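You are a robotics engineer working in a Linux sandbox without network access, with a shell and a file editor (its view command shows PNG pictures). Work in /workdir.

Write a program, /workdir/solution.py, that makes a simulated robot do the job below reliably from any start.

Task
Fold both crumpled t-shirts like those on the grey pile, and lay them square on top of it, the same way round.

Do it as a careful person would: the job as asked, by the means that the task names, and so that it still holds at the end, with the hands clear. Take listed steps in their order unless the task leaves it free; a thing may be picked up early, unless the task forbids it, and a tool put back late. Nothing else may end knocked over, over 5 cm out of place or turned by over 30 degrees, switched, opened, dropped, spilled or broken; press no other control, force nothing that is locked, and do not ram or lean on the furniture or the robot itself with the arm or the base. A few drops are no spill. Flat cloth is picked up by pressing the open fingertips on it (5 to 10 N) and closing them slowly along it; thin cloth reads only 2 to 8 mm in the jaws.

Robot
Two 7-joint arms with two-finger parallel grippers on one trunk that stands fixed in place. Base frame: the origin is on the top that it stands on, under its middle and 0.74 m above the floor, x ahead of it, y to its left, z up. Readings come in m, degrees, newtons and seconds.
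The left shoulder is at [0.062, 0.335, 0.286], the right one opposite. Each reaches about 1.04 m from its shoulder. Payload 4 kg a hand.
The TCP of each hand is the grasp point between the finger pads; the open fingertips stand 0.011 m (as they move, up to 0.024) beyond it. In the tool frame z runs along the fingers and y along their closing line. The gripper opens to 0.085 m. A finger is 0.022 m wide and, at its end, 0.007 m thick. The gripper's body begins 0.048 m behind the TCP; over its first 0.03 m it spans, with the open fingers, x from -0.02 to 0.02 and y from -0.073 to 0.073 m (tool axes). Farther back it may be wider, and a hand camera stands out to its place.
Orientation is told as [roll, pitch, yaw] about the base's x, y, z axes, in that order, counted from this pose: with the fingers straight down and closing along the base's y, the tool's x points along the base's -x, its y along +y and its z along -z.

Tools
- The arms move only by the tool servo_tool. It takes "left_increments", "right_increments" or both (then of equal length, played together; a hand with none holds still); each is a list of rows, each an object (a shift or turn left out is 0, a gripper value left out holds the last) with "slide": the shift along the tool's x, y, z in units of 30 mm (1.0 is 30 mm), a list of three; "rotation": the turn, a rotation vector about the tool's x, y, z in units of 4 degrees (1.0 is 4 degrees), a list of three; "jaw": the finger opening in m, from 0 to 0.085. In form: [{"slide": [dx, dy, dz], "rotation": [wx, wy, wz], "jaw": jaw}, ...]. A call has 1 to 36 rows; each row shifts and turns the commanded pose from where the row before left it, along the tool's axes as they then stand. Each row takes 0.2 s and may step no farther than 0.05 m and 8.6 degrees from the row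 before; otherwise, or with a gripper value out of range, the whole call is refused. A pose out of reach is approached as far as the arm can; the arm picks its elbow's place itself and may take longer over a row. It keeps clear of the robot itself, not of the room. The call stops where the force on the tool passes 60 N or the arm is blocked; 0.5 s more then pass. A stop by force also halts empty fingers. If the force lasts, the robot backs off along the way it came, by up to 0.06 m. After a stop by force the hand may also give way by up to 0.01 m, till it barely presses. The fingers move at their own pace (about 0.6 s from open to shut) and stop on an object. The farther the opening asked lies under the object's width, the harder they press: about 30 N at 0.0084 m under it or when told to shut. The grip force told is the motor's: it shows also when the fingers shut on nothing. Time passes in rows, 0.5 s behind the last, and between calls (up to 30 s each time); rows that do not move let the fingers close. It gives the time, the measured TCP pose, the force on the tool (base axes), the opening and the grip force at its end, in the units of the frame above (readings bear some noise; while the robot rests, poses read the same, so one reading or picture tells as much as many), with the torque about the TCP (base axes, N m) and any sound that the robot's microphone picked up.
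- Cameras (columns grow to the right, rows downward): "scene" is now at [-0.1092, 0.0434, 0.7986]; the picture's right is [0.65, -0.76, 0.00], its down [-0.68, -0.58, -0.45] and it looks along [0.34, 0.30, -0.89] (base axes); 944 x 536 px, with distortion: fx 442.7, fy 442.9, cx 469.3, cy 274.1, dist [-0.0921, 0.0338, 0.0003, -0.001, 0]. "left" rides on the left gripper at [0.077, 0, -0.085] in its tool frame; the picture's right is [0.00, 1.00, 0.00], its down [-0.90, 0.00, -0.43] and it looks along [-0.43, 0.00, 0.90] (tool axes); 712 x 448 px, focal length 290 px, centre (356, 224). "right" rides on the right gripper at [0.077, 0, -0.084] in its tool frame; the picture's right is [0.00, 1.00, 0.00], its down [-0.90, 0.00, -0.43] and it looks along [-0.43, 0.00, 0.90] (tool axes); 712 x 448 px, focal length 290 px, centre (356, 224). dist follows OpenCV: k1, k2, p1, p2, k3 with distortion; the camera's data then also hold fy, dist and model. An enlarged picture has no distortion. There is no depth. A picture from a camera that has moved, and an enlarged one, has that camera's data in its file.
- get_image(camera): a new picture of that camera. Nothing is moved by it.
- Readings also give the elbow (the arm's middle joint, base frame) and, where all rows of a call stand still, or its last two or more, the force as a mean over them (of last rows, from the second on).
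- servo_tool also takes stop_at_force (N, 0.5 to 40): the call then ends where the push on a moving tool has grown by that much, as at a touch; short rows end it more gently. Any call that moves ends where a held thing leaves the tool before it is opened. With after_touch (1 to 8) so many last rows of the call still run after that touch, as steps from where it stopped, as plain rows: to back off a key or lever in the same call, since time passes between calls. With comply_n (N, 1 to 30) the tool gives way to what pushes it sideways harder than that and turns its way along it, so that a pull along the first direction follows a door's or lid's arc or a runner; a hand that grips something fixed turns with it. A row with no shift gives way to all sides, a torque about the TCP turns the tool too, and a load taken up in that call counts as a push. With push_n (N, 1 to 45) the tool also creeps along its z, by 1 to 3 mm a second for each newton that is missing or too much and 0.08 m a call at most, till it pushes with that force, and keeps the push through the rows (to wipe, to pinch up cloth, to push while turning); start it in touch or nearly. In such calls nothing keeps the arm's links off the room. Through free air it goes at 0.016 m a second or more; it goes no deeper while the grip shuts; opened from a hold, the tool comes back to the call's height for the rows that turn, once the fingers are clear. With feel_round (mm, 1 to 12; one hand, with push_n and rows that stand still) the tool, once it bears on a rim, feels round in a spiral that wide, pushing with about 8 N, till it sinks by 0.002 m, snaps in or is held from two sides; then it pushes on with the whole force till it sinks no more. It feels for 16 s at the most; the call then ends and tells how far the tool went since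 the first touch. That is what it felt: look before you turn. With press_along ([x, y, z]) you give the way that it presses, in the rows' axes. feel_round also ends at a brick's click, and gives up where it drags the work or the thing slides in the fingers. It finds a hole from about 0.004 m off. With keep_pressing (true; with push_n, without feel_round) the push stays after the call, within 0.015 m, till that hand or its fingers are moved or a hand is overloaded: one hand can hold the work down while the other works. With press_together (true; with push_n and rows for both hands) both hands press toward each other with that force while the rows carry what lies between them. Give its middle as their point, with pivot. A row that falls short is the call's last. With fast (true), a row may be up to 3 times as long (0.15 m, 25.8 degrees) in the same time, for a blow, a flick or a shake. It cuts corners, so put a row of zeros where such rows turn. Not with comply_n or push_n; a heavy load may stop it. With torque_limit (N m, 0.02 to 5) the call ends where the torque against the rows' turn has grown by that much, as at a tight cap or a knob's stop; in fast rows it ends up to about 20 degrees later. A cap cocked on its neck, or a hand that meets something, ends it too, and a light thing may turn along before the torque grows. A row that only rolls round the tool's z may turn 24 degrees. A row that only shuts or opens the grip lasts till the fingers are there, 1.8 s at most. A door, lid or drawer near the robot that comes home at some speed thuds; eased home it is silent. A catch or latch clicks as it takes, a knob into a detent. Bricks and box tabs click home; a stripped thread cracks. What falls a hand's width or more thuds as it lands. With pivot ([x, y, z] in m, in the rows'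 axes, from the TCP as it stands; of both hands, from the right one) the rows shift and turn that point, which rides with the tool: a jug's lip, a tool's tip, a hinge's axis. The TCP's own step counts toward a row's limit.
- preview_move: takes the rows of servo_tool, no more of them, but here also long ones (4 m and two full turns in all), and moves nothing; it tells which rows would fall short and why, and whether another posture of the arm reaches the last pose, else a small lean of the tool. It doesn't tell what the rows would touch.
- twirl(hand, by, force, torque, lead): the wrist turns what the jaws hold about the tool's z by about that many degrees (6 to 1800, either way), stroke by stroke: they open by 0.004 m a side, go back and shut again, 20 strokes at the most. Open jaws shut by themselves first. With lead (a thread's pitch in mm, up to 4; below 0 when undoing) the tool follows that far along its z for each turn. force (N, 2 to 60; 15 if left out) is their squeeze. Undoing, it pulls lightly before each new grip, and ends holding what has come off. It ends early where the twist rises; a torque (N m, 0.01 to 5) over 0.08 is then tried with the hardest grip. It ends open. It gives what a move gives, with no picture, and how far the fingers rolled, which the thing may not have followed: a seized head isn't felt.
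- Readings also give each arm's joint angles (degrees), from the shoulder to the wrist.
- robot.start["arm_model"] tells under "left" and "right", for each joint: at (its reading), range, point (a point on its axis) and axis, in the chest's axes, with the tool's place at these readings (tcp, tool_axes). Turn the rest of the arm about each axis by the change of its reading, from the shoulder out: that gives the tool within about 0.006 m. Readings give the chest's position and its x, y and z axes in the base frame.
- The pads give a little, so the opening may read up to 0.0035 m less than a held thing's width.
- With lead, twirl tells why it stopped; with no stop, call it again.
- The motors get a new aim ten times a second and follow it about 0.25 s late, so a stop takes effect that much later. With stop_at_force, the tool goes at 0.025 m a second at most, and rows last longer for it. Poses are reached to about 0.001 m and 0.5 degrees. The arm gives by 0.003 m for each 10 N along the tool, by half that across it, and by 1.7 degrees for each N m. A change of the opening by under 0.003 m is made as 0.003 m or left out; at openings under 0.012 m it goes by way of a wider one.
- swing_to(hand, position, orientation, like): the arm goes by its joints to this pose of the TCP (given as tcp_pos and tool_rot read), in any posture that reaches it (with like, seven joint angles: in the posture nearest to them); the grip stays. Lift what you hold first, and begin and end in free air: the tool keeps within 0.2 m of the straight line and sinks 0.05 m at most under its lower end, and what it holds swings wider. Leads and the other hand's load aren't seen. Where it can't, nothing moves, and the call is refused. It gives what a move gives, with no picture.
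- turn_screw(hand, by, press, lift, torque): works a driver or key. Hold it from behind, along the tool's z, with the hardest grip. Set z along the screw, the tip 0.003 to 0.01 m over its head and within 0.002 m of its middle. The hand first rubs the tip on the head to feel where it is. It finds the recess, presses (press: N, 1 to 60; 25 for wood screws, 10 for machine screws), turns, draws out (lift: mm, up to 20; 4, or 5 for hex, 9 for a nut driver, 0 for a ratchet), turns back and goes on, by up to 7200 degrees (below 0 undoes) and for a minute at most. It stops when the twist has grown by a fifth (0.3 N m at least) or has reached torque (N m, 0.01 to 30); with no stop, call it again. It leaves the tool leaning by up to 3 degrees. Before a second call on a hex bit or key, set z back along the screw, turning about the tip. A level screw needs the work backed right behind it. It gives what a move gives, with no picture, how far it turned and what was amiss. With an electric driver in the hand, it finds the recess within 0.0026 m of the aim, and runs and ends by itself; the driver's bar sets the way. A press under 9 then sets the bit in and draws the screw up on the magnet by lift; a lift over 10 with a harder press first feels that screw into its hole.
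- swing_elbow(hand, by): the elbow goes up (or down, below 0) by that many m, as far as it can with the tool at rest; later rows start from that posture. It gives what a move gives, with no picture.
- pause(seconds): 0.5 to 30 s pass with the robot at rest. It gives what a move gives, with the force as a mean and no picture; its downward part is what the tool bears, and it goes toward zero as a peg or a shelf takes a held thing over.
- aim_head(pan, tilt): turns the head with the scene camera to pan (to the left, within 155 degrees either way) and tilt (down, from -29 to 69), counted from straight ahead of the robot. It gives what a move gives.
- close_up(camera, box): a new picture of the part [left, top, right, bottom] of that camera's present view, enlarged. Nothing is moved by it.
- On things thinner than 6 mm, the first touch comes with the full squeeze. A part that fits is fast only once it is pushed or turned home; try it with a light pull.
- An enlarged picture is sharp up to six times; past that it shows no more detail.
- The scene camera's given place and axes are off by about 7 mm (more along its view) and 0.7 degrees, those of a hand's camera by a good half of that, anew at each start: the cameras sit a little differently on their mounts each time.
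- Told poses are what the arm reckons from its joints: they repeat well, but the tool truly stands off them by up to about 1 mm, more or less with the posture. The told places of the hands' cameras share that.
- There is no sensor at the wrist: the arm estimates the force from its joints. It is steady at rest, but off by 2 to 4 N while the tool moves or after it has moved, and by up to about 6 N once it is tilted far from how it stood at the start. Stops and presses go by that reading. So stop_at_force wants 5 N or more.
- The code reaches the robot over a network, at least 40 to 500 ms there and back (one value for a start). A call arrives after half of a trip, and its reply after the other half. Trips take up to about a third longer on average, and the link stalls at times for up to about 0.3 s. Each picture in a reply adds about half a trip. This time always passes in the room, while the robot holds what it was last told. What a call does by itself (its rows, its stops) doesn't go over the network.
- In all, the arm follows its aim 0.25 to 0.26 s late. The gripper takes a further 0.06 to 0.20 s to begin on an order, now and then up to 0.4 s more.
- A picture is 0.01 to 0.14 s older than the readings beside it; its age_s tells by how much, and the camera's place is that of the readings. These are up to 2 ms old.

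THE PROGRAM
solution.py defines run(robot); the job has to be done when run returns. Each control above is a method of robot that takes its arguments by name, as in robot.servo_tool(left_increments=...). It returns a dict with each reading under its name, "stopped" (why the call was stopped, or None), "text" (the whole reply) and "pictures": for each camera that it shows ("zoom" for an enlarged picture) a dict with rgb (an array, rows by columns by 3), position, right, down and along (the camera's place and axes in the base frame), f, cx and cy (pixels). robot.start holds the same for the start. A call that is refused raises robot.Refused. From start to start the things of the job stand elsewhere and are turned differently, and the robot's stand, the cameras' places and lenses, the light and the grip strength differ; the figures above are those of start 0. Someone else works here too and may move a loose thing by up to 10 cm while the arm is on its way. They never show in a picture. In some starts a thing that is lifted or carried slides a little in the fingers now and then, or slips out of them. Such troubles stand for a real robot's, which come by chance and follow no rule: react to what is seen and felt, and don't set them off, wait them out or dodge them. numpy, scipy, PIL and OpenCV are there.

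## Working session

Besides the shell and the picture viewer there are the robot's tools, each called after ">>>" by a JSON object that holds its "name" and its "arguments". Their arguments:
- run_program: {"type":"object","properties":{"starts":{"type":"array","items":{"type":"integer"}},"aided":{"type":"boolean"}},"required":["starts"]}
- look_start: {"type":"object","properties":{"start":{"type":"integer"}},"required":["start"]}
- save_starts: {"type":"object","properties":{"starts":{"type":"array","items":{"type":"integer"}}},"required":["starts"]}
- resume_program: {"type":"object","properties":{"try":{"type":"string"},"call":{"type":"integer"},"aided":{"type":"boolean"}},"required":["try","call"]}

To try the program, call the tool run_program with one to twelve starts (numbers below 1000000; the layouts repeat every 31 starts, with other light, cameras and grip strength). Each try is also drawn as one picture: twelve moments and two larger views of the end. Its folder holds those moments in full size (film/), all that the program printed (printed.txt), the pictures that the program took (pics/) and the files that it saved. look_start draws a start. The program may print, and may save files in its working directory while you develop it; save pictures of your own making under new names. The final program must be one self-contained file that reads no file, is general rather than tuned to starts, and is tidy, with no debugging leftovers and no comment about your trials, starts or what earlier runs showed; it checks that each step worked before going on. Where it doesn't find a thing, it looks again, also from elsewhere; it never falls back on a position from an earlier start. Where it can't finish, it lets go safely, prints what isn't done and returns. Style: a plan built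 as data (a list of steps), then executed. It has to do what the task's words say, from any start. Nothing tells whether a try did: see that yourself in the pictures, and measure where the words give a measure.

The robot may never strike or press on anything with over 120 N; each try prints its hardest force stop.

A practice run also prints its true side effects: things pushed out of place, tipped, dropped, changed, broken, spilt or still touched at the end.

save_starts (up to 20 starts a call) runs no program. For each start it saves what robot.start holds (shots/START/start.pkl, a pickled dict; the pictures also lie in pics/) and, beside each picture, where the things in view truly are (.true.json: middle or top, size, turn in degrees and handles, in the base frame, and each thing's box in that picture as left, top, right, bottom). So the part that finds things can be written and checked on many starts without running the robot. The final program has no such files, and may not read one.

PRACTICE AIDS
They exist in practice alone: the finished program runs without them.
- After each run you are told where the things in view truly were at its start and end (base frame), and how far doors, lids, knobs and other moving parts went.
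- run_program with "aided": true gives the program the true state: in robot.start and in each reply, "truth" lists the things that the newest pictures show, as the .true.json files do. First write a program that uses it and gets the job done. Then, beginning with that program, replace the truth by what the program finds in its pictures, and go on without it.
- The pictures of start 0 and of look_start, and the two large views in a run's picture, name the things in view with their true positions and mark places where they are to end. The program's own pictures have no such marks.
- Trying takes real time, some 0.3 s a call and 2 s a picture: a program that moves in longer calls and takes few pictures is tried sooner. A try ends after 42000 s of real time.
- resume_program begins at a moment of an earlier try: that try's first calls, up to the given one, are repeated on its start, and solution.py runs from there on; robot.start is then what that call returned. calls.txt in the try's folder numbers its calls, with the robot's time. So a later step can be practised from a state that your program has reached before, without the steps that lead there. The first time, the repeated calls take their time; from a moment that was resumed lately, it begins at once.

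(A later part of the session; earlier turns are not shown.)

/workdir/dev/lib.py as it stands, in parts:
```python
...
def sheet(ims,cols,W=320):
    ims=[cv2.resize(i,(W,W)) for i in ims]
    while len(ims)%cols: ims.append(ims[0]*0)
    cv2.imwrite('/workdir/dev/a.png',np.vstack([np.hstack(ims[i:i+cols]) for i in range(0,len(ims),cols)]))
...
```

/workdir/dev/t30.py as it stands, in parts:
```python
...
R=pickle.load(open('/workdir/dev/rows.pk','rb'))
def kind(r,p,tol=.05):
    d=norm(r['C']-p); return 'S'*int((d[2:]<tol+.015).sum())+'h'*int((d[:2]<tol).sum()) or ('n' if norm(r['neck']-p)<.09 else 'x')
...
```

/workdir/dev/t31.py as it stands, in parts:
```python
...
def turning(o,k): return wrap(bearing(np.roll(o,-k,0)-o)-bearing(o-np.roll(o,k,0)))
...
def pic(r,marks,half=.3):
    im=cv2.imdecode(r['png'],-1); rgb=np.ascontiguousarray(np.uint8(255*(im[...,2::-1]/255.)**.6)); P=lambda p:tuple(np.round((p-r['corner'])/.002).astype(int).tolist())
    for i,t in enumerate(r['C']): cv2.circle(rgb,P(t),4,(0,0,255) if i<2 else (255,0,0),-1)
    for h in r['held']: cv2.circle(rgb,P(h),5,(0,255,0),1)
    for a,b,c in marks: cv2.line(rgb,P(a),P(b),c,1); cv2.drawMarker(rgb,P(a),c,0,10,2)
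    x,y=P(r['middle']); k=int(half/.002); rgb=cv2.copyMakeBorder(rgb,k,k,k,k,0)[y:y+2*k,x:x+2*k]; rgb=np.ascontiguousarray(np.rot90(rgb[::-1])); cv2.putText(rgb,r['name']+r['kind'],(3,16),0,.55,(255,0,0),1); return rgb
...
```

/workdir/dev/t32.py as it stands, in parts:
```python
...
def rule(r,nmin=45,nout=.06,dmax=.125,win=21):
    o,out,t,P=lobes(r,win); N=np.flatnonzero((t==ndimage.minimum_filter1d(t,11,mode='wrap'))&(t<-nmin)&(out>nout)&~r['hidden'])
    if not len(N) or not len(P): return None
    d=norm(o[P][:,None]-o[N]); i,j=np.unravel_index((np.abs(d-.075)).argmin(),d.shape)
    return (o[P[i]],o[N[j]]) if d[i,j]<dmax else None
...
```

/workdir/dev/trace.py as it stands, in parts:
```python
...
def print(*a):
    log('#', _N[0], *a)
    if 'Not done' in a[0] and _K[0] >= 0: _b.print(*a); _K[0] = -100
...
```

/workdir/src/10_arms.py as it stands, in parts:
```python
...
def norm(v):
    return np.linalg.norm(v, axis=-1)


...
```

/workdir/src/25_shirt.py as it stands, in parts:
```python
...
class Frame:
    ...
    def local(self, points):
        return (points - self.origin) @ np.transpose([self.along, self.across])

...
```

```bash
cd /workdir && cat dev/t32.py; echo ------; cat dev/t29.py; echo ------; cat dev/trace.py; echo -----; cat dev/build.sh; cat dev/lib.py; cat dev/seq.py; cat dev/lg.py; ls; ls runs 2>/dev/null | tail -20
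```

```text
import sys; sys.argv=['x','y']
exec(open('/workdir/dev/t31.py').read())
E=[r for r in R if r['mv']=='ends' and not r['ok'] and 'F' in r]
def lobes(r,win=21,omin=.1):
    o=r['outline']; out=r['F'].local(o)[:,0]; t=turning(o,6); t*=np.sign(t.sum())
    return o,out,t,np.flatnonzero((out==ndimage.maximum_filter1d(out,win,mode='wrap'))&(out>omin)&(t>25))
def rule(r,nmin=45,nout=.06,dmax=.125,win=21):
    o,out,t,P=lobes(r,win); N=np.flatnonzero((t==ndimage.minimum_filter1d(t,11,mode='wrap'))&(t<-nmin)&(out>nout)&~r['hidden'])
    if not len(N) or not len(P): return None
    d=norm(o[P][:,None]-o[N]); i,j=np.unravel_index((np.abs(d-.075)).argmin(),d.shape)
    return (o[P[i]],o[N[j]]) if d[i,j]<dmax else None
isS=lambda r,p:norm(r['C'][2:]-p).min()<.05
if __name__=='__main__':
  avail=[any(isS(r,p) for p in r['outline'][lobes(r)[3]]) for r in E]; print(len(E),sum(avail),'farthest is sleeve',sum(isS(r,r['outline'][lobes(r)[1].argmax()]) and a for r,a in zip(E,avail)),Counter((len(lobes(r)[3]),a) for r,a in zip(E,avail)))
  for k in itertools.product((35,50),(.05,.08),(.105,.125),(21,41)):
    c=Counter((a,None if (x:=rule(r,*k)) is None else bool(isS(r,x[0]))) for r,a in zip(E,avail)); print(k,'hit',c[True,True],'wrong',c[True,False],'miss',c[True,None],'false',c[False,False])
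  ims=[pic(r,[(*x,(0,255,255))] if x else []) for r,a in zip(E,avail) if ((x:=rule(r)) and not isS(r,x[0])) or (a and not x)]
  print(len(ims)); sheet(ims[:60],10,190)
------
exec(open('/workdir/dev/ds.py').read())
rows=[]
for name,mv,held,S,nx in dataset('024*','031*','032*','035*','038*','039*','040*',*sys.argv[1:]):
    if not S.truth: continue
    rows.append(dict(name=name,mv=mv,nx=nx,held=held,outline=S.outline,middle=S.middle,C=np.array(S.truth['own_corners'])[:,:2],neck=np.array(S.truth['neck'])[:2],key=S.d['key'],hidden=S.hidden,png=S.d['png'],corner=S.d['corner'],table=S.d['table']))
pickle.dump(rows,open('/workdir/dev/rows.pk','wb')); print(len(rows))
------


# ---- development logging
import time as _time, sys as _sys, pickle as _pickle, traceback as _tb, builtins as _b
_LOG = open('log.txt', 'w'); _N = [0]; _T0 = _time.time(); _TRUTH = {}; _K = [0]; _LIMIT = [13000]
np.set_printoptions(precision=3, suppress=True, linewidth=250)
def log(*a):
    _LOG.write(' '.join(map(str, a)) + '\n'); _LOG.flush()
def print(*a):
    log('#', _N[0], *a)
    if 'Not done' in a[0] and _K[0] >= 0: _b.print(*a); _K[0] = -100
_call0 = Arms.call
def _call(self, control, **k):
    t = _time.time(); _N[0] += 1
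    if t - _T0 > _LIMIT[0]: raise TimeoutError('time limit')
    try:
        o = _call0(self, control, **k)
    except Setback as e:
        log('#  REFUSED', control, str(e)[:150], {a: np.round(b, 2) for a, b in k.items() if a in ('position', 'like')}); raise
    hs = [h for h in HANDS if h + '_increments' in k or k.get('hand') == h] if control != 'preview_move' else []
    log(f"[{_N[0]}] {control[:7]} r{_time.time()-t:.0f}/{_time.time()-_T0:.0f} t{o.get('clock')} {o.get('stopped') or ''}",
        *[f"{h[0]}{len(k.get(h+'_increments', []))}: {self.measured(h)[0]} F{np.round(o[h+'_contact_force']).astype(int)} w{o[h+'_width']} q{np.round(o[h+'_joint angles']).astype(int)}" for h in hs])
    for a, b in o.items():
        if 'reach,' in a or 'fall short' in a or 'sound' in a: log('#    !!', a, str(b)[:200])
    if control in ('get_image', 'close_up'):
        for t_ in o.get('truth', []): _TRUTH['top' if t_['name'][0] == 'f' and t_['centre'][2] > .02 else t_['name'][:3]] = t_
    return o
Arms.call = _call
_sight0 = Eyes.sight
def _sight(self, g, *a, **k):
    S = _sight0(self, g, *a, **k); c = S.chart; _K[0] += 1
    key = 'fol' if g.tint is None else 'red' if g.tint[0] > 0 else 'tea'; T = _TRUTH.get(key)
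    rgb = np.uint8(np.clip(np.exp(c.light[..., None] + np.dstack([c.tint[..., 0], 0 * c.light, c.tint[..., 1]]) - c.tint.sum(-1, keepdims=True) / 3) * 228 - 8, 0, 255))
    _pickle.dump(dict(png=cv2.imencode('.png', np.dstack([rgb, np.uint8(c.seen)]))[1], corner=c.corner, cell=c.cell, tint=g.tint, truth=dict(_TRUTH), key=key,
                      table=(self.table.normals, self.table.offsets), by=_sys._getframe(1).f_code.co_name), open(f's{_N[0]:04d}.pkl', 'wb'))
    log('  sight', key, S.middle, int(S.hidden.sum()), T and [T.get(x) for x in ('own_corners', 'neck', 'lies_open', 'top_z')] if key != 'fol' else T)
    return S
Eyes.sight = _sight
_go0 = Arms.go_to_start
def _go(self, fits, *a):
    f = _sys._getframe(1)
    log('#', _N[0], 'r%.0f' % (_time.time() - _T0), f.f_locals.get('move', f.f_code.co_name), [(''.join(h[0] for h in x.paths), round(float(x.cost), 1), round(float(x.worst), 1)) for x in fits[:2]])
    return _go0(self, fits, *a)
Arms.go_to_start = _go
_run0 = run
def run(robot):
    if 'left_tcp_pos' not in robot.start: robot.start.update(robot.pause(seconds=0.5))
    try: (variant(robot) if 'variant' in globals() else _run0(robot))
    except Exception: log('#', _tb.format_exc()[-900:]); _b.print('crash')
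    log('#', _N[0], 'r%.0f' % (_time.time() - _T0), 'end')
    if _JOB and _JOB[0].stacked:
        P = at(_JOB[0].pile_pose.origin, .05); robot.aim_head(pan=float(bearing(P[:2] + [.11, 0])), tilt=45); p = robot.get_image(camera='scene')['pictures']['scene']
        l = (P - p['position']) @ np.array([p['right'], p['down'], p['along']]).T; c = l[:2] / l[2] * p['f'] + [p['cx'], p['cy']]; r = np.array([.2, .17]) * p['f'] / l[2]
        o = robot.close_up(camera='scene', box=[int(x) for x in (*(c - r), *(c + r))]); cv2.imwrite('end.jpg', o['pictures']['zoom']['rgb'][..., ::-1]); _pickle.dump(o.get('truth'), open('end.pk', 'wb'))
_JOB = []; _mp0 = make_plan
def make_plan(job): _JOB.append(job); return _mp0(job)
def resumed_job(robot, home, pile, shirt='tea', where=(.28, .05)):
    job = Job(robot); N = heading(home[2] - 180 + np.arange(4) * 90.); job.eyes.table = Table(N, N @ home[:2] + [.181, .2, .61, 1.39])
    job.shirts = [Garment(shirt, np.array([.58, .15] if shirt == 'red' else [-.46, .02]), np.array(where), .005)]
    job.home = Frame(np.array(home[:2]), home[2]); job.pile_pose = job.stacking_pose = Frame(np.array(pile[:2]), pile[2])
    job.pile = Garment('pile', None, np.array(pile[:2]), PILE_TOP); job.pile_shape = filled(mirrored([(-.112, .093), (.112, .093)])); job.pile_under_print = Frame(np.array([.052, 0]), 0)
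    return job
def report(job, shirt, P, top):
    shirt.middle, shirt.height = P.origin, top + .015; S = job.eyes.sight(shirt, .45); o = P.local(S.outline) * 1000; T = _TRUTH['red' if shirt.tint[0] > 0 else 'tea']
    mm = lambda k: (P.local(np.array(T[k])[:, :2]) * 1000).round().astype(int).tolist()
    _b.print('lo', o.min(0).round(), 'hi', o.max(0).round(), 'w', np.round([np.ptp(o[np.abs(o[:, 0] - a) < 4, 1]) for a in (-80, -40, 0, 40, 70)]), 'true', mm('corners'), 'own', mm('own_corners'), T['top_z'])
-----
#!/bin/bash
# build.sh [variant]
cd /workdir; cat src/*.py dev/trace.py ${1:+dev/keytab.py dev/$1.py} > solution.py; python3 -m py_compile solution.py; rm -rf __pycache__; date
import glob,pickle,time,sys,json
for _f in sorted(glob.glob('/workdir/src/*.py')): exec(compile(open(_f).read(),_f,'exec'))
np.set_printoptions(precision=3,suppress=True,linewidth=200)
class FakeRobot:
    def __init__(s,r): s.start=r
def views(n):
    s=pickle.load(open(f'/workdir/shots/{n}/start.pkl','rb'))
    D=[('scene',s['pictures']['scene'],s)]+pickle.load(open(f'/workdir/runs/019_start{n}/survey.pkl','rb'))
    return [View(p,c,Arms(FakeRobot(r))) for c,p,r in D]
PILES={0:(.279,.925,90),1:(.71,.457,45),5:(.922,.669,45),6:(.179,.775,90),7:(.128,.925,90),12:(.851,.598,45),13:(.229,.875,90),18:(.329,.275,90),26:(.851,.598,45),27:(.329,.175,90),29:(.781,.528,45),30:(.279,.225,90)}
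PILES.update({23:(.329,.675,90),2:(.329,.375,90)})
def table_of(n):
    x,y,a=PILES[n]; N=heading(a-90+np.arange(4)*90.); return Table(N,N@[x,y]+[.181,.2,.61,1.39])
def load_view(path):
    p=json.load(open(path.replace('.png','.json'))); p['rgb']=cv2.imread(path)[...,::-1].copy()
    r={}
    for h,s in (('left',1),('right',-1)):
        r.update({h+'_tcp_pos':[.47,s*.4,.32],h+'_tool_rot':[0,0,0],h+'_elbow':[.16,s*.35,.69],h+'_width':.085})
    cam=path[:-4].split('_')[-1]
    return View(p,'right' if cam=='zoom' else cam,Arms(FakeRobot(r)))
RED,TEAL=np.array([.58,.15]),np.array([-.46,.02])
def draw(S,name=''):
    c=S.chart; im=np.uint8(np.clip(np.exp(c.light[...,None]+np.dstack([c.tint[...,1],0*c.light,c.tint[...,0]]))*220,0,255)); im[~c.seen]//=3
    P=lambda p:tuple(np.round(c.cells(p)).astype(int).tolist())
    cv2.polylines(im,[np.int32(c.cells(S.outline))],True,(0,255,255),1)
    h=S.hem()
    if h:
        F,(a,b)=h; cv2.polylines(im,[np.int32(c.cells(F.place(PATTERN)))],True,(255,0,0),1); cv2.line(im,P(F.place((0,a))),P(F.place((0,b))),(0,255,0),2)
    B=S.body()
    if B: cv2.line(im,P(B.origin),P(B.place((LENGTH,0))),(255,255,255),1)
    for i,t in enumerate(S.tips()[:3]): cv2.circle(im,P(t),4-i,(255,0,255),-1)
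    im=im[::-1].copy(); im=np.ascontiguousarray(np.rot90(im)); cv2.putText(im,name,(3,12),0,.45,(255,0,0),1); return im
def sheet(ims,cols,W=320):
    ims=[cv2.resize(i,(W,W)) for i in ims]
    while len(ims)%cols: ims.append(ims[0]*0)
    cv2.imwrite('/workdir/dev/a.png',np.vstack([np.hstack(ims[i:i+cols]) for i in range(0,len(ims),cols)]))
def load_sight(f):
    d=pickle.load(open(f,'rb')); im=cv2.imdecode(d['png'],-1); n=im.shape[0]; st=np.arange(n)*d['cell']; P=np.stack(np.meshgrid(st,st),-1)+d['corner']; T=Table(*d['table'])
    c=Chart.__new__(Chart); c.places,c.seen,c.corner,c.cell=P,im[...,3]>0,d['corner'],d['cell']; tone=np.log((np.float32(im[...,:3])+8)/228)
    c.light,c.tint=tone.mean(-1),tone[...,::2]-tone[...,1:2]; c.stripe=c.seen&(c.tint[...,1]<-.36)&(c.light>-.9); c.rgb=im[...,:3]
    E=Eyes(None); E.table=T; S=E.find_in(c,Garment('',d['tint'],None,0)); S.d=d; S.truth=d['truth'].get(d['key']); return S
def draw(S,name='',half=.33,hem=True):
    c=S.chart; im=np.uint8(255*(c.rgb[...,::-1]/255.)**.7); im[~c.seen]//=2; im=np.ascontiguousarray(im)
    P=lambda p:tuple(np.round(c.cells(p)).astype(int).tolist())
    h=None
    if h: cv2.line(im,P(h[0].place((0,-h[1]))),P(h[0].place((0,h[1]))),(0,255,0),1)
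    if S.truth and 'own_corners' in S.truth and hem:
        for i,t in enumerate(S.truth['own_corners']): cv2.circle(im,P(t[:2]),4,(0,0,255) if i<2 else (255,0,0),-1)
    x,y=P(S.middle); r=int(half/c.cell); im=cv2.copyMakeBorder(im,r,r,r,r,0)[y:y+2*r,x:x+2*r]
    im=np.ascontiguousarray(np.rot90(im[::-1])); cv2.putText(im,name,(3,int(55*half)),0,1.8*half,(255,0,0),1); return im
def why(fit,room=Room()):
    names=['far','near','j1','j2','j5','j6','wristax','cam']+[f'fix{i}' for i in range(13)]+[f'wall{i}' for _ in room.walls for i in range(13)]; o=[]; B=[]
    for h,K in fit.paths.items():
        s,j,b=strain(h,with_midpoints([k.tip for k in K]),tool_axes(with_midpoints([k.closing for k in K]),with_midpoints([k.lean for k in K])),room.plus(parked_balls(other(h))) if len(fit.paths)==1 else room); B.append(b)
        i,c=np.unravel_index(s.argmax(),s.shape); o.append(f"{h[0]} {names[c]}@{i/2}={s.max():.1f} roll{np.unwrap(j[::2,6],period=360).round().astype(int)} lean{[int(norm(k.lean)) for k in K]}")
    if len(B)==2: g=gaps(B[0],ARM_RADII,B[1],ARM_RADII); i,c=np.unravel_index(g.argmin(),g.shape); o.append(f'gap b{c}@{i/2}={g.min():.3f}')
    return f'{fit.cost:.1f}/{fit.worst:.2f} '+' ; '.join(o)
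exec(open('/workdir/dev/ds.py').read())
# seq.py cols w glob from to : sightings after spreading moves with held (green) and next grips (magenta)
cols,W=int(sys.argv[1]),int(sys.argv[2]); ims=[]
for spec in sys.argv[3:]:
    g,*r=spec.split(':'); lo,hi=map(int,r) if r else (0,9999)
    for name,mv,held,S,nx in dataset(g):
        n=int(name.split('/')[-1])
        if not lo<=n<=hi: continue
        d=glob.glob('/workdir/runs/'+g.split('_')[0].rstrip('*')+'_start'+name.split('/')[-2])[0]; L=open(d+'/log.txt').read()
        part=L[re.search(r'^# %d r\d+ '%n,L,re.M).end():]; m=re.search(r'^# \d+ r\d+ \w+ \[\(',part,re.M)
        c=S.chart; P=lambda p:tuple(np.round(c.cells(p)).astype(int).tolist()); c.rgb=np.ascontiguousarray(c.rgb); ws=''
        for h in held: cv2.circle(c.rgb,P(h),5,(0,255,0),1)
        if m and (pl:=re.search(r'^\[\d+\] servo_t .*  [lr]14: .*',part[m.end():],re.M)):
            for p,w in re.findall(r'[lr]14: \[([^\]]*)\] F\[[^\]]*\] w(\S+)',pl[0]):
                cv2.drawMarker(c.rgb,P([float(x) for x in p.split()[:2]]),(255,255,0),0,12,2); ws+=' %.0f'%(float(w)*1000)
        ims.append(draw(S,name.split('/',1)[1]+' '+mv[:3]+ws,.3))
print(len(ims)); sheet(ims,cols,W)
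import sys,glob,re
A=dict(haul='H',ends='E',hem='M',sleeves='S',tuck='t',stack='K',tow_pile='tow',push_pile='p')
for d in [f for g in sys.argv[1:] for f in sorted(glob.glob('/workdir/runs/'+g))]:
    o=[]
    for l in open(d+'/log.txt'):
        if m:=re.match(r'# (\d+) r\d+ (\w+) \[(.?)',l): o.append(A.get(m[2],m[2])+(m[1] if m[2]=='stack' else '')+('' if m[3]=='(' else '?'))
        elif 'REFUSED' in l: o.append('r')
        elif m:=re.match(r"# (\d+) Setback.*?: (?:the \w+ shirt )?(.*)",l): o.append(f'[{m[1]} {m[2][:45]}]')
        elif m:=re.match(r'# \d+ (Not done.*|r\d+ end)',l): o.append(m[1][:60])
        elif re.match(r'\w+Error',l): o.append(l[:50].strip())
    s=' '.join(o); s=re.sub(r'(\[\d+ ([^]]*)\])( (p\? )?\[\d+ \2\])+',r'\1+',s); print(d.split('start')[1]+':',re.sub(r'(?<=\b[HEMStr]) (?=[HEMStr]\b)','',s))
bak
dev
pics
runs
shots
solution.py
src
start0
038_start38
038_start44
038_start51
038_start58
038_start61
039_start68
039_start69
039_start75
040_start131
040_start33
040_start34
040_start35
040_start41
040_start42
040_start49
040_start53
040_start57
040_start60
040_start92
040_start99
```

```bash
cd /workdir && cat dev/t31.py; echo -----; cat dev/ds.py; echo ----; cat dev/t30.py; echo ---; python3 dev/lg.py '040*'
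```

```text
import sys; A=sys.argv[1:]; sys.argv=['x','y']
exec(open('/workdir/dev/t30.py').read())
def turning(o,k): return wrap(bearing(np.roll(o,-k,0)-o)-bearing(o-np.roll(o,k,0)))
def cands(r,K=6,cmin=40,nmin=35):
    o=r['outline']; t=turning(o,K); t*=np.sign(t.sum()); n=len(o)
    corners=np.flatnonzero((t==ndimage.maximum_filter1d(t,11,mode='wrap'))&(t>cmin))
    notches=np.flatnonzero((t==ndimage.minimum_filter1d(t,11,mode='wrap'))&(t<-nmin)&~r['hidden'])
    out=[]
    for j in notches:
        for s in(1,-1):
            i=corners[((corners-j)*s%n).argmin()]; i2=corners[((corners-i-s)*s%n).argmin()]; io=corners[((j-corners)*s%n).argmin()]
            out.append(dict(p=o[i],notch=o[j],d=norm(o[i]-o[j]),na=-t[j],ca=t[i],d2=norm(o[i2]-o[i]),ca2=t[i2],do=norm(o[io]-o[j]),dh=norm(r['held']-o[i]).min(),p2=o[i2],
              out=r['F'].local(o[i])[0] if 'F' in r else 0, y=norm(r['C'][2:]-o[i]).min(),y2=norm(r['C'][2:]-o[i2]).min(),yh=norm(r['C'][:2]-o[i]).min(),name=r['name'],kind=r['kind']))
    return out
def pic(r,marks,half=.3):
    im=cv2.imdecode(r['png'],-1); rgb=np.ascontiguousarray(np.uint8(255*(im[...,2::-1]/255.)**.6)); P=lambda p:tuple(np.round((p-r['corner'])/.002).astype(int).tolist())
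    for i,t in enumerate(r['C']): cv2.circle(rgb,P(t),4,(0,0,255) if i<2 else (255,0,0),-1)
    for h in r['held']: cv2.circle(rgb,P(h),5,(0,255,0),1)
    for a,b,c in marks: cv2.line(rgb,P(a),P(b),c,1); cv2.drawMarker(rgb,P(a),c,0,10,2)
    x,y=P(r['middle']); k=int(half/.002); rgb=cv2.copyMakeBorder(rgb,k,k,k,k,0)[y:y+2*k,x:x+2*k]; rgb=np.ascontiguousarray(np.rot90(rgb[::-1])); cv2.putText(rgb,r['name']+r['kind'],(3,16),0,.55,(255,0,0),1); return rgb
if not A:
  ims=[]
  for mv in('ends','haul'):
    Q=[c for r in R if r['mv']==mv and not r['ok'] for c in cands(r) if c['dh']>.07]
    for fx,fy,sx,sy in(('d','na',.3,150),('d','do',.3,.35),('d2','ca',.35,150),('out','dh',.4,.45)):
        im=np.full((400,400,3),255,np.uint8)
        for c in Q: cv2.circle(im,(int(c[fx]/sx*400),399-int(c[fy]/sy*400)),2,(255,0,0) if c['y']<.04 else (0,170,0) if c['y']<.105 and c['y2']<.04 else (0,0,255),-1)
        cv2.putText(im,f'{mv} x {fx} {sx} y {fy} {sy}',(5,15),0,.5,(0,0,0)); cv2.rectangle(im,(0,0),(399,399),(0,0,0)); ims.append(im)
  sheet(ims,4,400)
-----
exec(open('/workdir/dev/lib.py').read())
import re
def dataset(*globs):
    "sightings after spreading moves: (name, move, held, sighting, next move)"
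    for d in [f for g in globs for f in sorted(glob.glob('/workdir/runs/'+g))]:
        L=open(d+'/log.txt').read(); fs=sorted(glob.glob(d+'/s*.pkl')); M=list(re.finditer(r'^# (\d+) r\d+ (\w+) \[\(',L,re.M))
        for m,nx in zip(M,M[1:]+[None]):
            if m[2] not in('haul','ends','hem','shoulders','sleeves'): continue
            part=L[m.end():nx.start() if nx else None]; rel=re.findall(r'^\[\d+\] servo_t .*  [lr]7: .*w0\.02.*',part,re.M); f=[f for f in fs if int(f[-8:-4])>int(m[1])+8]
            if not rel or not f or 'Setback' in part: continue
            held=np.array([[float(x) for x in p.split()[:2]] for p in re.findall(r'[lr]7: \[([^\]]*)\]',rel[0])])
            yield d[-11:].split('/')[-1].replace('_start','/')+'/'+m[1],m[2],held,load_sight(f[0]),nx and nx[2]
----
exec(open('/workdir/dev/lib.py').read())
from collections import Counter,defaultdict
R=pickle.load(open('/workdir/dev/rows.pk','rb'))
def kind(r,p,tol=.05):
    d=norm(r['C']-p); return 'S'*int((d[2:]<tol+.015).sum())+'h'*int((d[:2]<tol).sum()) or ('n' if norm(r['neck']-p)<.09 else 'x')
for r in R:
    r['kind']=r['mv'][0].upper()+':'+'+'.join(sorted(kind(r,p) for p in r['held'])); r['ok']=False
    if len(r['held'])==2 and r['mv']=='ends':
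        S=Sighting.__new__(Sighting); S.middle=r['middle']; F=r['F']=S.frame_from(r['held']); l=F.local(r['C']); reach=F.local(r['outline'])[:,0].max()
        r['ok']=norm(r['C'][0]-r['C'][1])>.27 and min(l[0,0],l[1,0])>reach-.06 and reach>.08
if __name__=='__main__' and len(sys.argv)==1:
    D=defaultdict(list); N=defaultdict(Counter)
    for i,r in enumerate(R):
        if r['mv'] not in('haul','ends'): continue
        run=r['name'].rsplit('/',1)[0]; seq=list(itertools.takewhile(lambda q:q['name'].startswith(run+'/') and q['key']==r['key'],R[i:i+12]))
        k=next((j for j,q in enumerate(seq) if q['ok']),None)
        if k is not None or len(seq)>3: D[r['kind']].append(9 if k is None else min(k,9))
        if len(seq)>1: N[r['kind']][seq[1]['kind']]+=1
    for k in sorted(D):
        if len(D[k])>3: print(k,np.bincount(D[k],minlength=10),dict(N[k].most_common(5)))
---
131: HrHEMSMt [179 cannot be folded where it lies] EEHEEMSMSMSMEEHE [537 does not come to lie flat] EHEEH TimeoutError: time limit r13013 end
33: HEMtt K142 HEMSMtt K300 r6369 end
34: HHEMtt tow tow K188 HEEHEEHEEHEEHEHE [485 does not come to lie flat] EMtt K576 p p r10765 end
35: HHEEMSMtt [205 has a side that does not lie as it should] E [222 the fingers did not catch the cloth] EHHHEMSMtt tow tow K445 EHEHEMtt K627 p p r11535 end
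41: HrHEMSrMtt tow tow K221 [238 does not match the pile's edges] HEHEHEHEEMSrMtt K519 HEHEEM TimeoutError: time limit r13037 end
42: HHEMtt tow tow K168 [174 seems to have been moved] K184 EHEHHHHEEHEEMSEM [476 does not come to lie flat] tt K530 [547 does not match the pile's edges] H [558 the fingers did not catch the cloth] HEHEH TimeoutError: time limit r13023 end
49: HEMtt K143 HEMSMtt K308 r6224 end
53: HrHEMSrMtt tow tow K227 [244 sticks out at a side] HEHEHEEHEHEEMtt K537 HrEHHEEMtt TimeoutError: time limit r13001 end
57: HHEMtt tow tow K179 [185 seems to have been moved] K195 [210 sticks out at a side] HHEHEHHEEHEHEEMSM [510 does not come to lie flat] tt K573 HEEMSEMtt K774 TimeoutError: time limit r13034 end
60: HHEEMtt tow tow K190 HEHEEHEEMSMtt K451 p r9280 end
92: HEMtt K143 HEMSMtt K303 r6715 end
99: HHEMSrMtt tow K218 HEHEHEHEHEHE TimeoutError: time limit r13015 end
```

```bash
cd /workdir && export OMP_NUM_THREADS=1 && python3 dev/t30.py && cat > dev/t33.py <<'E'
import sys; sys.argv=['x','y']; __name__='x'
exec(open('/workdir/dev/t32.py').read())
C=defaultdict(list)
for r in E:
    x=rule(r,35,.05,.14,21)
    if x is None: C[r['kind'],None].append(0); continue
    p,n=x; F=r['F']; side=np.sign(F.local(p)[1]-F.local(n)[1]); H=r['held']; i=(side*F.local(H)[:,1]).argmax()
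    C[r['kind'],kind(r,p),kind(r,H[i]),kind(r,H[1-i])].append((int(norm(H[i]-p)*100),int(norm(H[1-i]-p)*100)))
for k in sorted(C,key=str):
    if len(C[k])>1: print(k,len(C[k]),*([f'{a}/{b}' for a,b in C[k][:14]] if k[1] else []))
# what follows E:S+h, by what came before
D=defaultdict(Counter)
for a,b,c in zip(R,R[1:],R[2:]):
    if a['name'].rsplit('/',1)[0]==c['name'].rsplit('/',1)[0] and a['key']==c['key'] and b['kind'] in('E:S+h','E:S+x','E:S+S') : D[b['kind'],a['kind'][0]+(a['kind'] if a['mv']=='haul' else '')]['ok' if b['ok'] else c['kind']+'*'*c['ok']]+=1
for k in sorted(D): print(k,dict(D[k]))
E
python3 dev/t33.py
```

```text
E:S+S [121   1   2   0   1   0   0   1   0   4] {'H:h+h': 95, 'H:h+x': 19, 'E:S+h': 8, 'H:h': 5, 'E:S+S': 3}
E:S+Sh [0 0 2 7 4 2 2 0 2 5] {'H:h': 11, 'E:S+Sh': 6, 'E:S+h': 3, 'H:x': 2, 'H:n': 2}
E:S+h [ 0 41  7 10  3  3  6  2  4 34] {'E:S+S': 45, 'E:S+h': 29, 'H:S': 19, 'H:h': 12, 'E:h+n': 3}
E:S+x [0 6 2 1 4 0 1 1 2 4] {'E:S+S': 7, 'E:S+x': 3, 'E:n+x': 3, 'H:h': 3, 'H:h+h': 2}
E:h+n [ 0  0  3 11  7  6  2  1  1 16] {'E:h+n': 16, 'H:S': 11, 'E:S+h': 8, 'H:h': 7, 'H:x': 3}
E:h+x [0 0 2 0 3 0 0 0 0 1] {'E:S+h': 4, 'H:S': 3}
E:n+x [ 0  0  2  3  6  8  2  3  2 29] {'H:x': 19, 'E:n+x': 18, 'H:n': 6, 'H:S': 5, 'E:S+x': 3}
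H:S [ 0 60 24  3  3  3  1  3  1 17] {'E:S+S': 68, 'E:S+h': 33, 'E:S+Sh': 9, 'E:S+x': 8, 'H:x': 4}
H:Sh [0 0 2 1 0 2 1 1 1 1] {'E:S+Sh': 6, 'E:S+h': 2, 'H:h': 1}
H:h [ 0  1 15  5  3  3  1  3  1  9] {'E:S+h': 27, 'E:h+n': 8, 'H:x': 2, 'E:h+x': 2, 'H:S': 1}
H:n [ 0  0  0  2  1  2  3  3  0 12] {'E:h+n': 11, 'E:n+x': 9, 'E:hh+n': 2, 'E:S+x': 1, 'H:h': 1}
H:x [ 0  0  2  5  5  1  2  1  3 21] {'E:n+x': 17, 'E:S+x': 5, 'H:n': 4, 'H:x': 3, 'H:S': 3}
('E:S+S', None) 16
('E:S+Sh', 'h', 'S', 'Sh') 3 24/26 29/22 29/26
('E:S+Sh', 'x', 'Sh', 'S') 3 16/37 15/40 14/40
('E:S+Sh', None) 18
('E:S+h', 'S', 'S', 'h') 32 44/34 46/34 43/33 44/33 44/33 45/36 45/32 42/31 40/34 41/33 43/32 44/30 42/30 32/24
('E:S+h', 'S', 'h', 'S') 33 32/45 34/46 30/45 34/45 34/44 34/44 35/44 33/46 34/44 32/44 31/46 30/45 30/45 30/46
('E:S+h', 'h', 'S', 'h') 2 22/22 28/25
('E:S+h', 'h', 'h', 'S') 2 17/34 17/35
('E:S+h', 'x', 'S', 'h') 3 38/46 36/42 41/41
('E:S+h', None) 51
('E:S+x', 'S', 'S', 'x') 7 45/36 43/36 45/41 40/31 46/38 32/31 27/28
('E:S+x', 'S', 'x', 'S') 2 36/42 30/43
('E:S+x', 'h', 'x', 'S') 2 16/35 30/29
('E:S+x', 'x', 'x', 'S') 2 17/35 25/37
('E:S+x', None) 12
('E:h+n', 'S', 'h', 'n') 5 31/30 33/29 28/22 27/24 33/26
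('E:h+n', 'S', 'n', 'h') 31 23/41 24/42 23/42 23/43 30/27 18/37 29/42 31/30 31/47 26/32 28/32 26/46 32/48 29/34
('E:h+n', 'SS', 'n', 'h') 4 14/30 17/32 18/35 20/41
('E:h+n', 'h', 'h', 'n') 2 28/37 28/33
('E:h+n', 'x', 'h', 'n') 2 16/29 21/32
('E:h+n', None) 11
('E:h+x', 'S', 'x', 'h') 2 34/30 35/49
('E:h+x', None) 3
('E:hh+n', 'S', 'n', 'hh') 3 23/26 24/26 22/34
('E:n+x', 'S', 'n', 'x') 21 16/40 27/30 20/40 22/41 19/30 28/39 13/39 19/36 19/36 22/35 22/29 23/38 20/32 20/36
('E:n+x', 'S', 'x', 'n') 4 32/28 35/29 35/22 33/16
('E:n+x', 'SS', 'n', 'x') 2 19/35 20/33
('E:n+x', 'x', 'x', 'n') 7 24/28 29/35 18/33 18/25 25/37 20/32 15/29
('E:n+x', None) 25Traceback (most recent call last):
  File "/workdir/dev/t33.py", line 14, in <module>
    if a['name'].rsplit('/',1)[0]==c['name'].rsplit('/',1)[0] and a['key']==c['key'] and b['kind'] in('E:S+h','E:S+x','E:S+S') : D[b['kind'],a['kind'][0]+(a['kind'] if a['mv']=='haul' else '')]['ok' if b['ok'] else c['kind']+'*'*c['ok']]+=1
                                                                                                                                                                                                                                 ~~~^~~~~~~~
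TypeError: can't multiply sequence by non-int of type 'numpy.bool'
```

```bash
cd /workdir && export OMP_NUM_THREADS=1 && sed -i "s/'\*'\*c\['ok'\]/'*'*int(c['ok'])/" dev/t33.py && cat >> dev/t33.py <<'E'
ims=[pic(r,[]) for r in E if r['kind']=='E:S+h' and rule(r,35,.05,.14,21) is None]; sheet(ims[:54],9,200)
E
python3 dev/t33.py | grep -v "^('E:[^,]*', \('[Shx]*', \|None\)"
```

```text
('E:S+S', 'E') {'ok': 48, 'H:h+h': 2, 'E:S+h': 1, 'H:h': 1}
('E:S+S', 'H') {'ok': 1}
('E:S+S', 'HH:S') {'ok': 60, 'E:S+S': 1, 'H:h+h': 5, 'E:S+h': 2}
('E:S+S', 'HH:h') {'ok': 1}
('E:S+S', 'HH:x') {'E:S+S*': 1}
('E:S+S', 'S') {'ok': 3, 'E:S+Sh': 1}
('E:S+h', 'E') {'E:S+h': 13, 'H:S': 14, 'H:h': 9, 'E:S+n': 1, 'H:h+h': 2, 'E:h+x': 2, 'E:S+S*': 4, 'E:S+S': 2, 'E:n+x': 1, 'E:h+n': 2, 'H:n': 2, 'H:x': 1}
('E:S+h', 'H') {'E:S+h': 2}
('E:S+h', 'HH:S') {'E:S+h': 8, 'E:S+x': 1, 'E:S+S*': 21, 'E:S+S': 1, 'E:h+n': 1, 'H:h+x': 1}
('E:S+h', 'HH:Sh') {'E:S+S*': 2}
('E:S+h', 'HH:h') {'E:S+h': 5, 'E:S+S*': 14, 'H:S': 4, 'H:n': 1, 'H:h': 1, 'E:S+S': 1, 'H:Sh': 1}
('E:S+h', 'HH:x') {'E:S+h': 1, 'H:S': 1, 'H:h': 1}
('E:S+h', 'S') {'H:h': 1}
('E:S+x', 'E') {'E:S+h': 1, 'H:h+h': 1, 'E:n+x': 3, 'E:S+S*': 1, 'E:S+x': 2}
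('E:S+x', 'H') {'E:S+S*': 1}
('E:S+x', 'HH:S') {'E:S+x': 1, 'E:S+S*': 3, 'E:S+Sh': 2, 'H:h': 2}
('E:S+x', 'HH:h') {'E:S+S*': 1}
('E:S+x', 'HH:x') {'H:h+h': 1, 'H:Sh+h': 1, 'H:S': 2, 'H:x': 1}
('E:S+x', 'S') {'E:S+S': 1, 'H:h': 1}
```

View /workdir/dev/a.png

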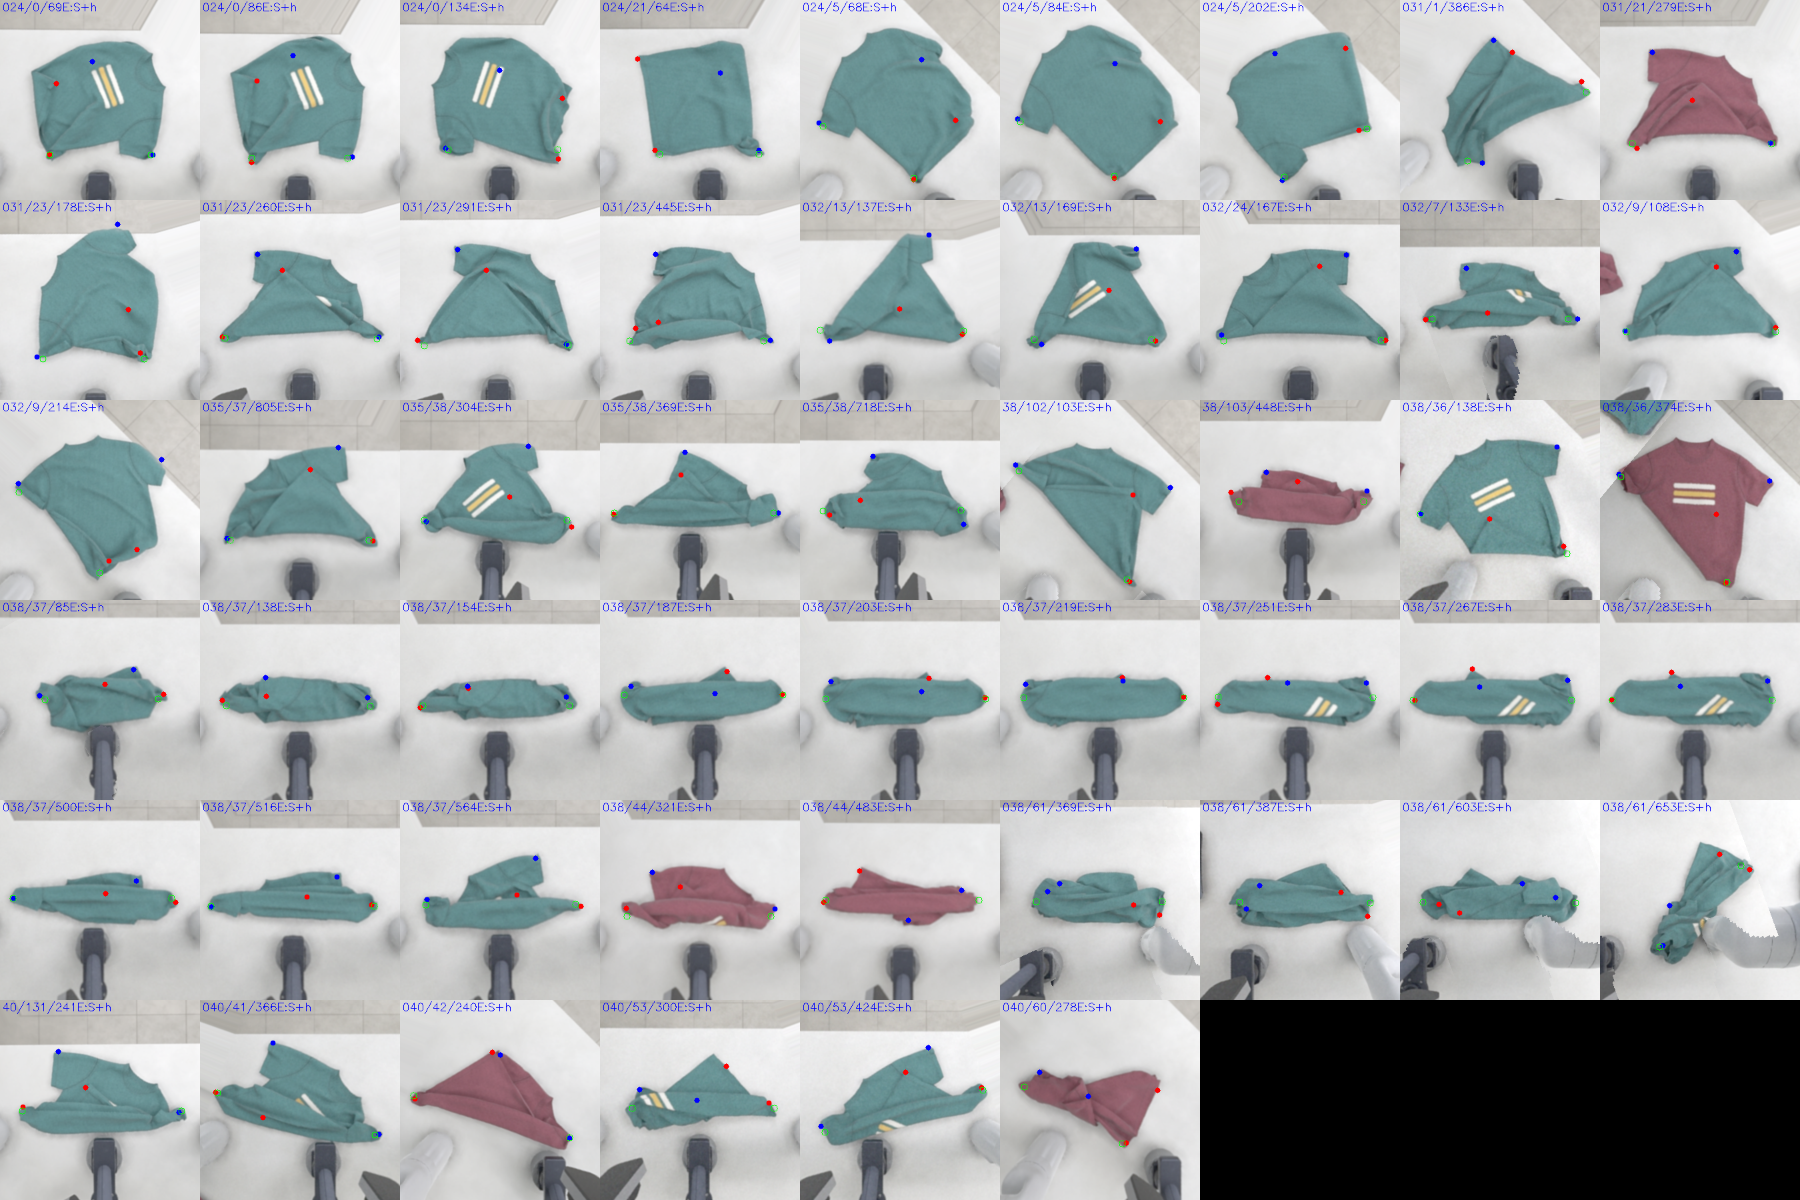

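```bash
cd /workdir && export OMP_NUM_THREADS=1 && cat > dev/t34.py <<'E'
import sys; sys.argv=['x','y']; __name__='x'
exec(open('/workdir/dev/t32.py').read())
E=[r for r in E if not r['name'].startswith(('038/37','038/61'))]
def rule2(r,cmin=45,nmin=35,omin=.1,dmax=.125,K=6,pick=0,nout=.04):
    o=r['outline']; t=turning(o,K); t*=np.sign(t.sum()); out=r['F'].local(o)[:,0]
    P=np.flatnonzero((t==ndimage.maximum_filter1d(t,15,mode='wrap'))&(t>cmin)&(out>omin))
    N=np.flatnonzero((t==ndimage.minimum_filter1d(t,15,mode='wrap'))&(t<-nmin)&(out>nout)&~r['hidden'])
    if not len(P) or not len(N): return None
    d=norm(o[P][:,None]-o[N]); ok=(d<dmax)&(d>.035)
    if not ok.any(): return None
    far=norm(o[P][:,None]-r['held']).max(1)[:,None]
    score=[-np.abs(d-.085),out[P][:,None]+0*d,far+0*d,far-np.abs(d-.085),out[P][:,None]+far-2*np.abs(d-.085)][pick]
    i,j=np.unravel_index(np.where(ok,score,-9).argmax(),d.shape); return o[P[i]],o[N[j]]
isS=lambda r,p:norm(r['C'][2:]-p).min()<.05 or norm(r['C'][2:]-p).min()<.09 and norm(r['C'][:2]-p).min()>.05
def av(r):
    o=r['outline']; out=r['F'].local(o)[:,0]; return (norm(o[out>.1][:,None]-r['C'][2:])<.025).any()
avail=[av(r) for r in E]; print(len(E),sum(avail)); res=[]
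for k in itertools.product((35,50,60),(25,35,45),(.1,.12),(.11,.125,.14),(5,6),range(5)):
    c=Counter((a,None if (x:=rule2(r,*k)) is None else bool(isS(r,x[0]))) for r,a in zip(E,avail)); res.append((c[True,True]-c[True,False]-.5*c[False,False],k,'hit',c[True,True],'wrong',c[True,False],'miss',c[True,None],'false',c[False,False]))
res.sort(reverse=True)
for x in res[:14]: print(*x)
k=res[0][1]
ims=[pic(r,[(*x,(0,255,255))] if x else []) for r,a in zip(E,avail) if ((x:=rule2(r,*k)) and not isS(r,x[0])) or (a and not x)]
print(len(ims)); sheet(ims[:70],10,180)
E
python3 dev/t34.py
```

```text
288 201
147.5 (35, 45, 0.1, 0.125, 6, 1) hit 165 wrong 12 miss 24 false 11
145.5 (35, 45, 0.12, 0.125, 6, 1) hit 161 wrong 10 miss 30 false 11
145.5 (35, 45, 0.1, 0.14, 6, 1) hit 165 wrong 14 miss 22 false 11
143.5 (50, 45, 0.1, 0.125, 6, 1) hit 161 wrong 12 miss 28 false 11
143.5 (35, 45, 0.1, 0.125, 5, 1) hit 164 wrong 14 miss 23 false 13
142.5 (35, 45, 0.12, 0.14, 6, 1) hit 161 wrong 13 miss 27 false 11
141.5 (50, 45, 0.1, 0.14, 6, 1) hit 162 wrong 15 miss 24 false 11
141.5 (35, 45, 0.12, 0.125, 5, 1) hit 160 wrong 12 miss 29 false 13
141.5 (35, 45, 0.12, 0.125, 5, 0) hit 160 wrong 12 miss 29 false 13
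141.5 (35, 45, 0.1, 0.14, 6, 0) hit 163 wrong 16 miss 22 false 11
141.5 (35, 45, 0.1, 0.14, 5, 1) hit 164 wrong 16 miss 21 false 13
141.5 (35, 45, 0.1, 0.125, 6, 4) hit 162 wrong 15 miss 24 false 11
141.5 (35, 45, 0.1, 0.125, 6, 0) hit 162 wrong 15 miss 24 false 11
141.5 (35, 45, 0.1, 0.125, 5, 4) hit 163 wrong 15 miss 23 false 13
47
```

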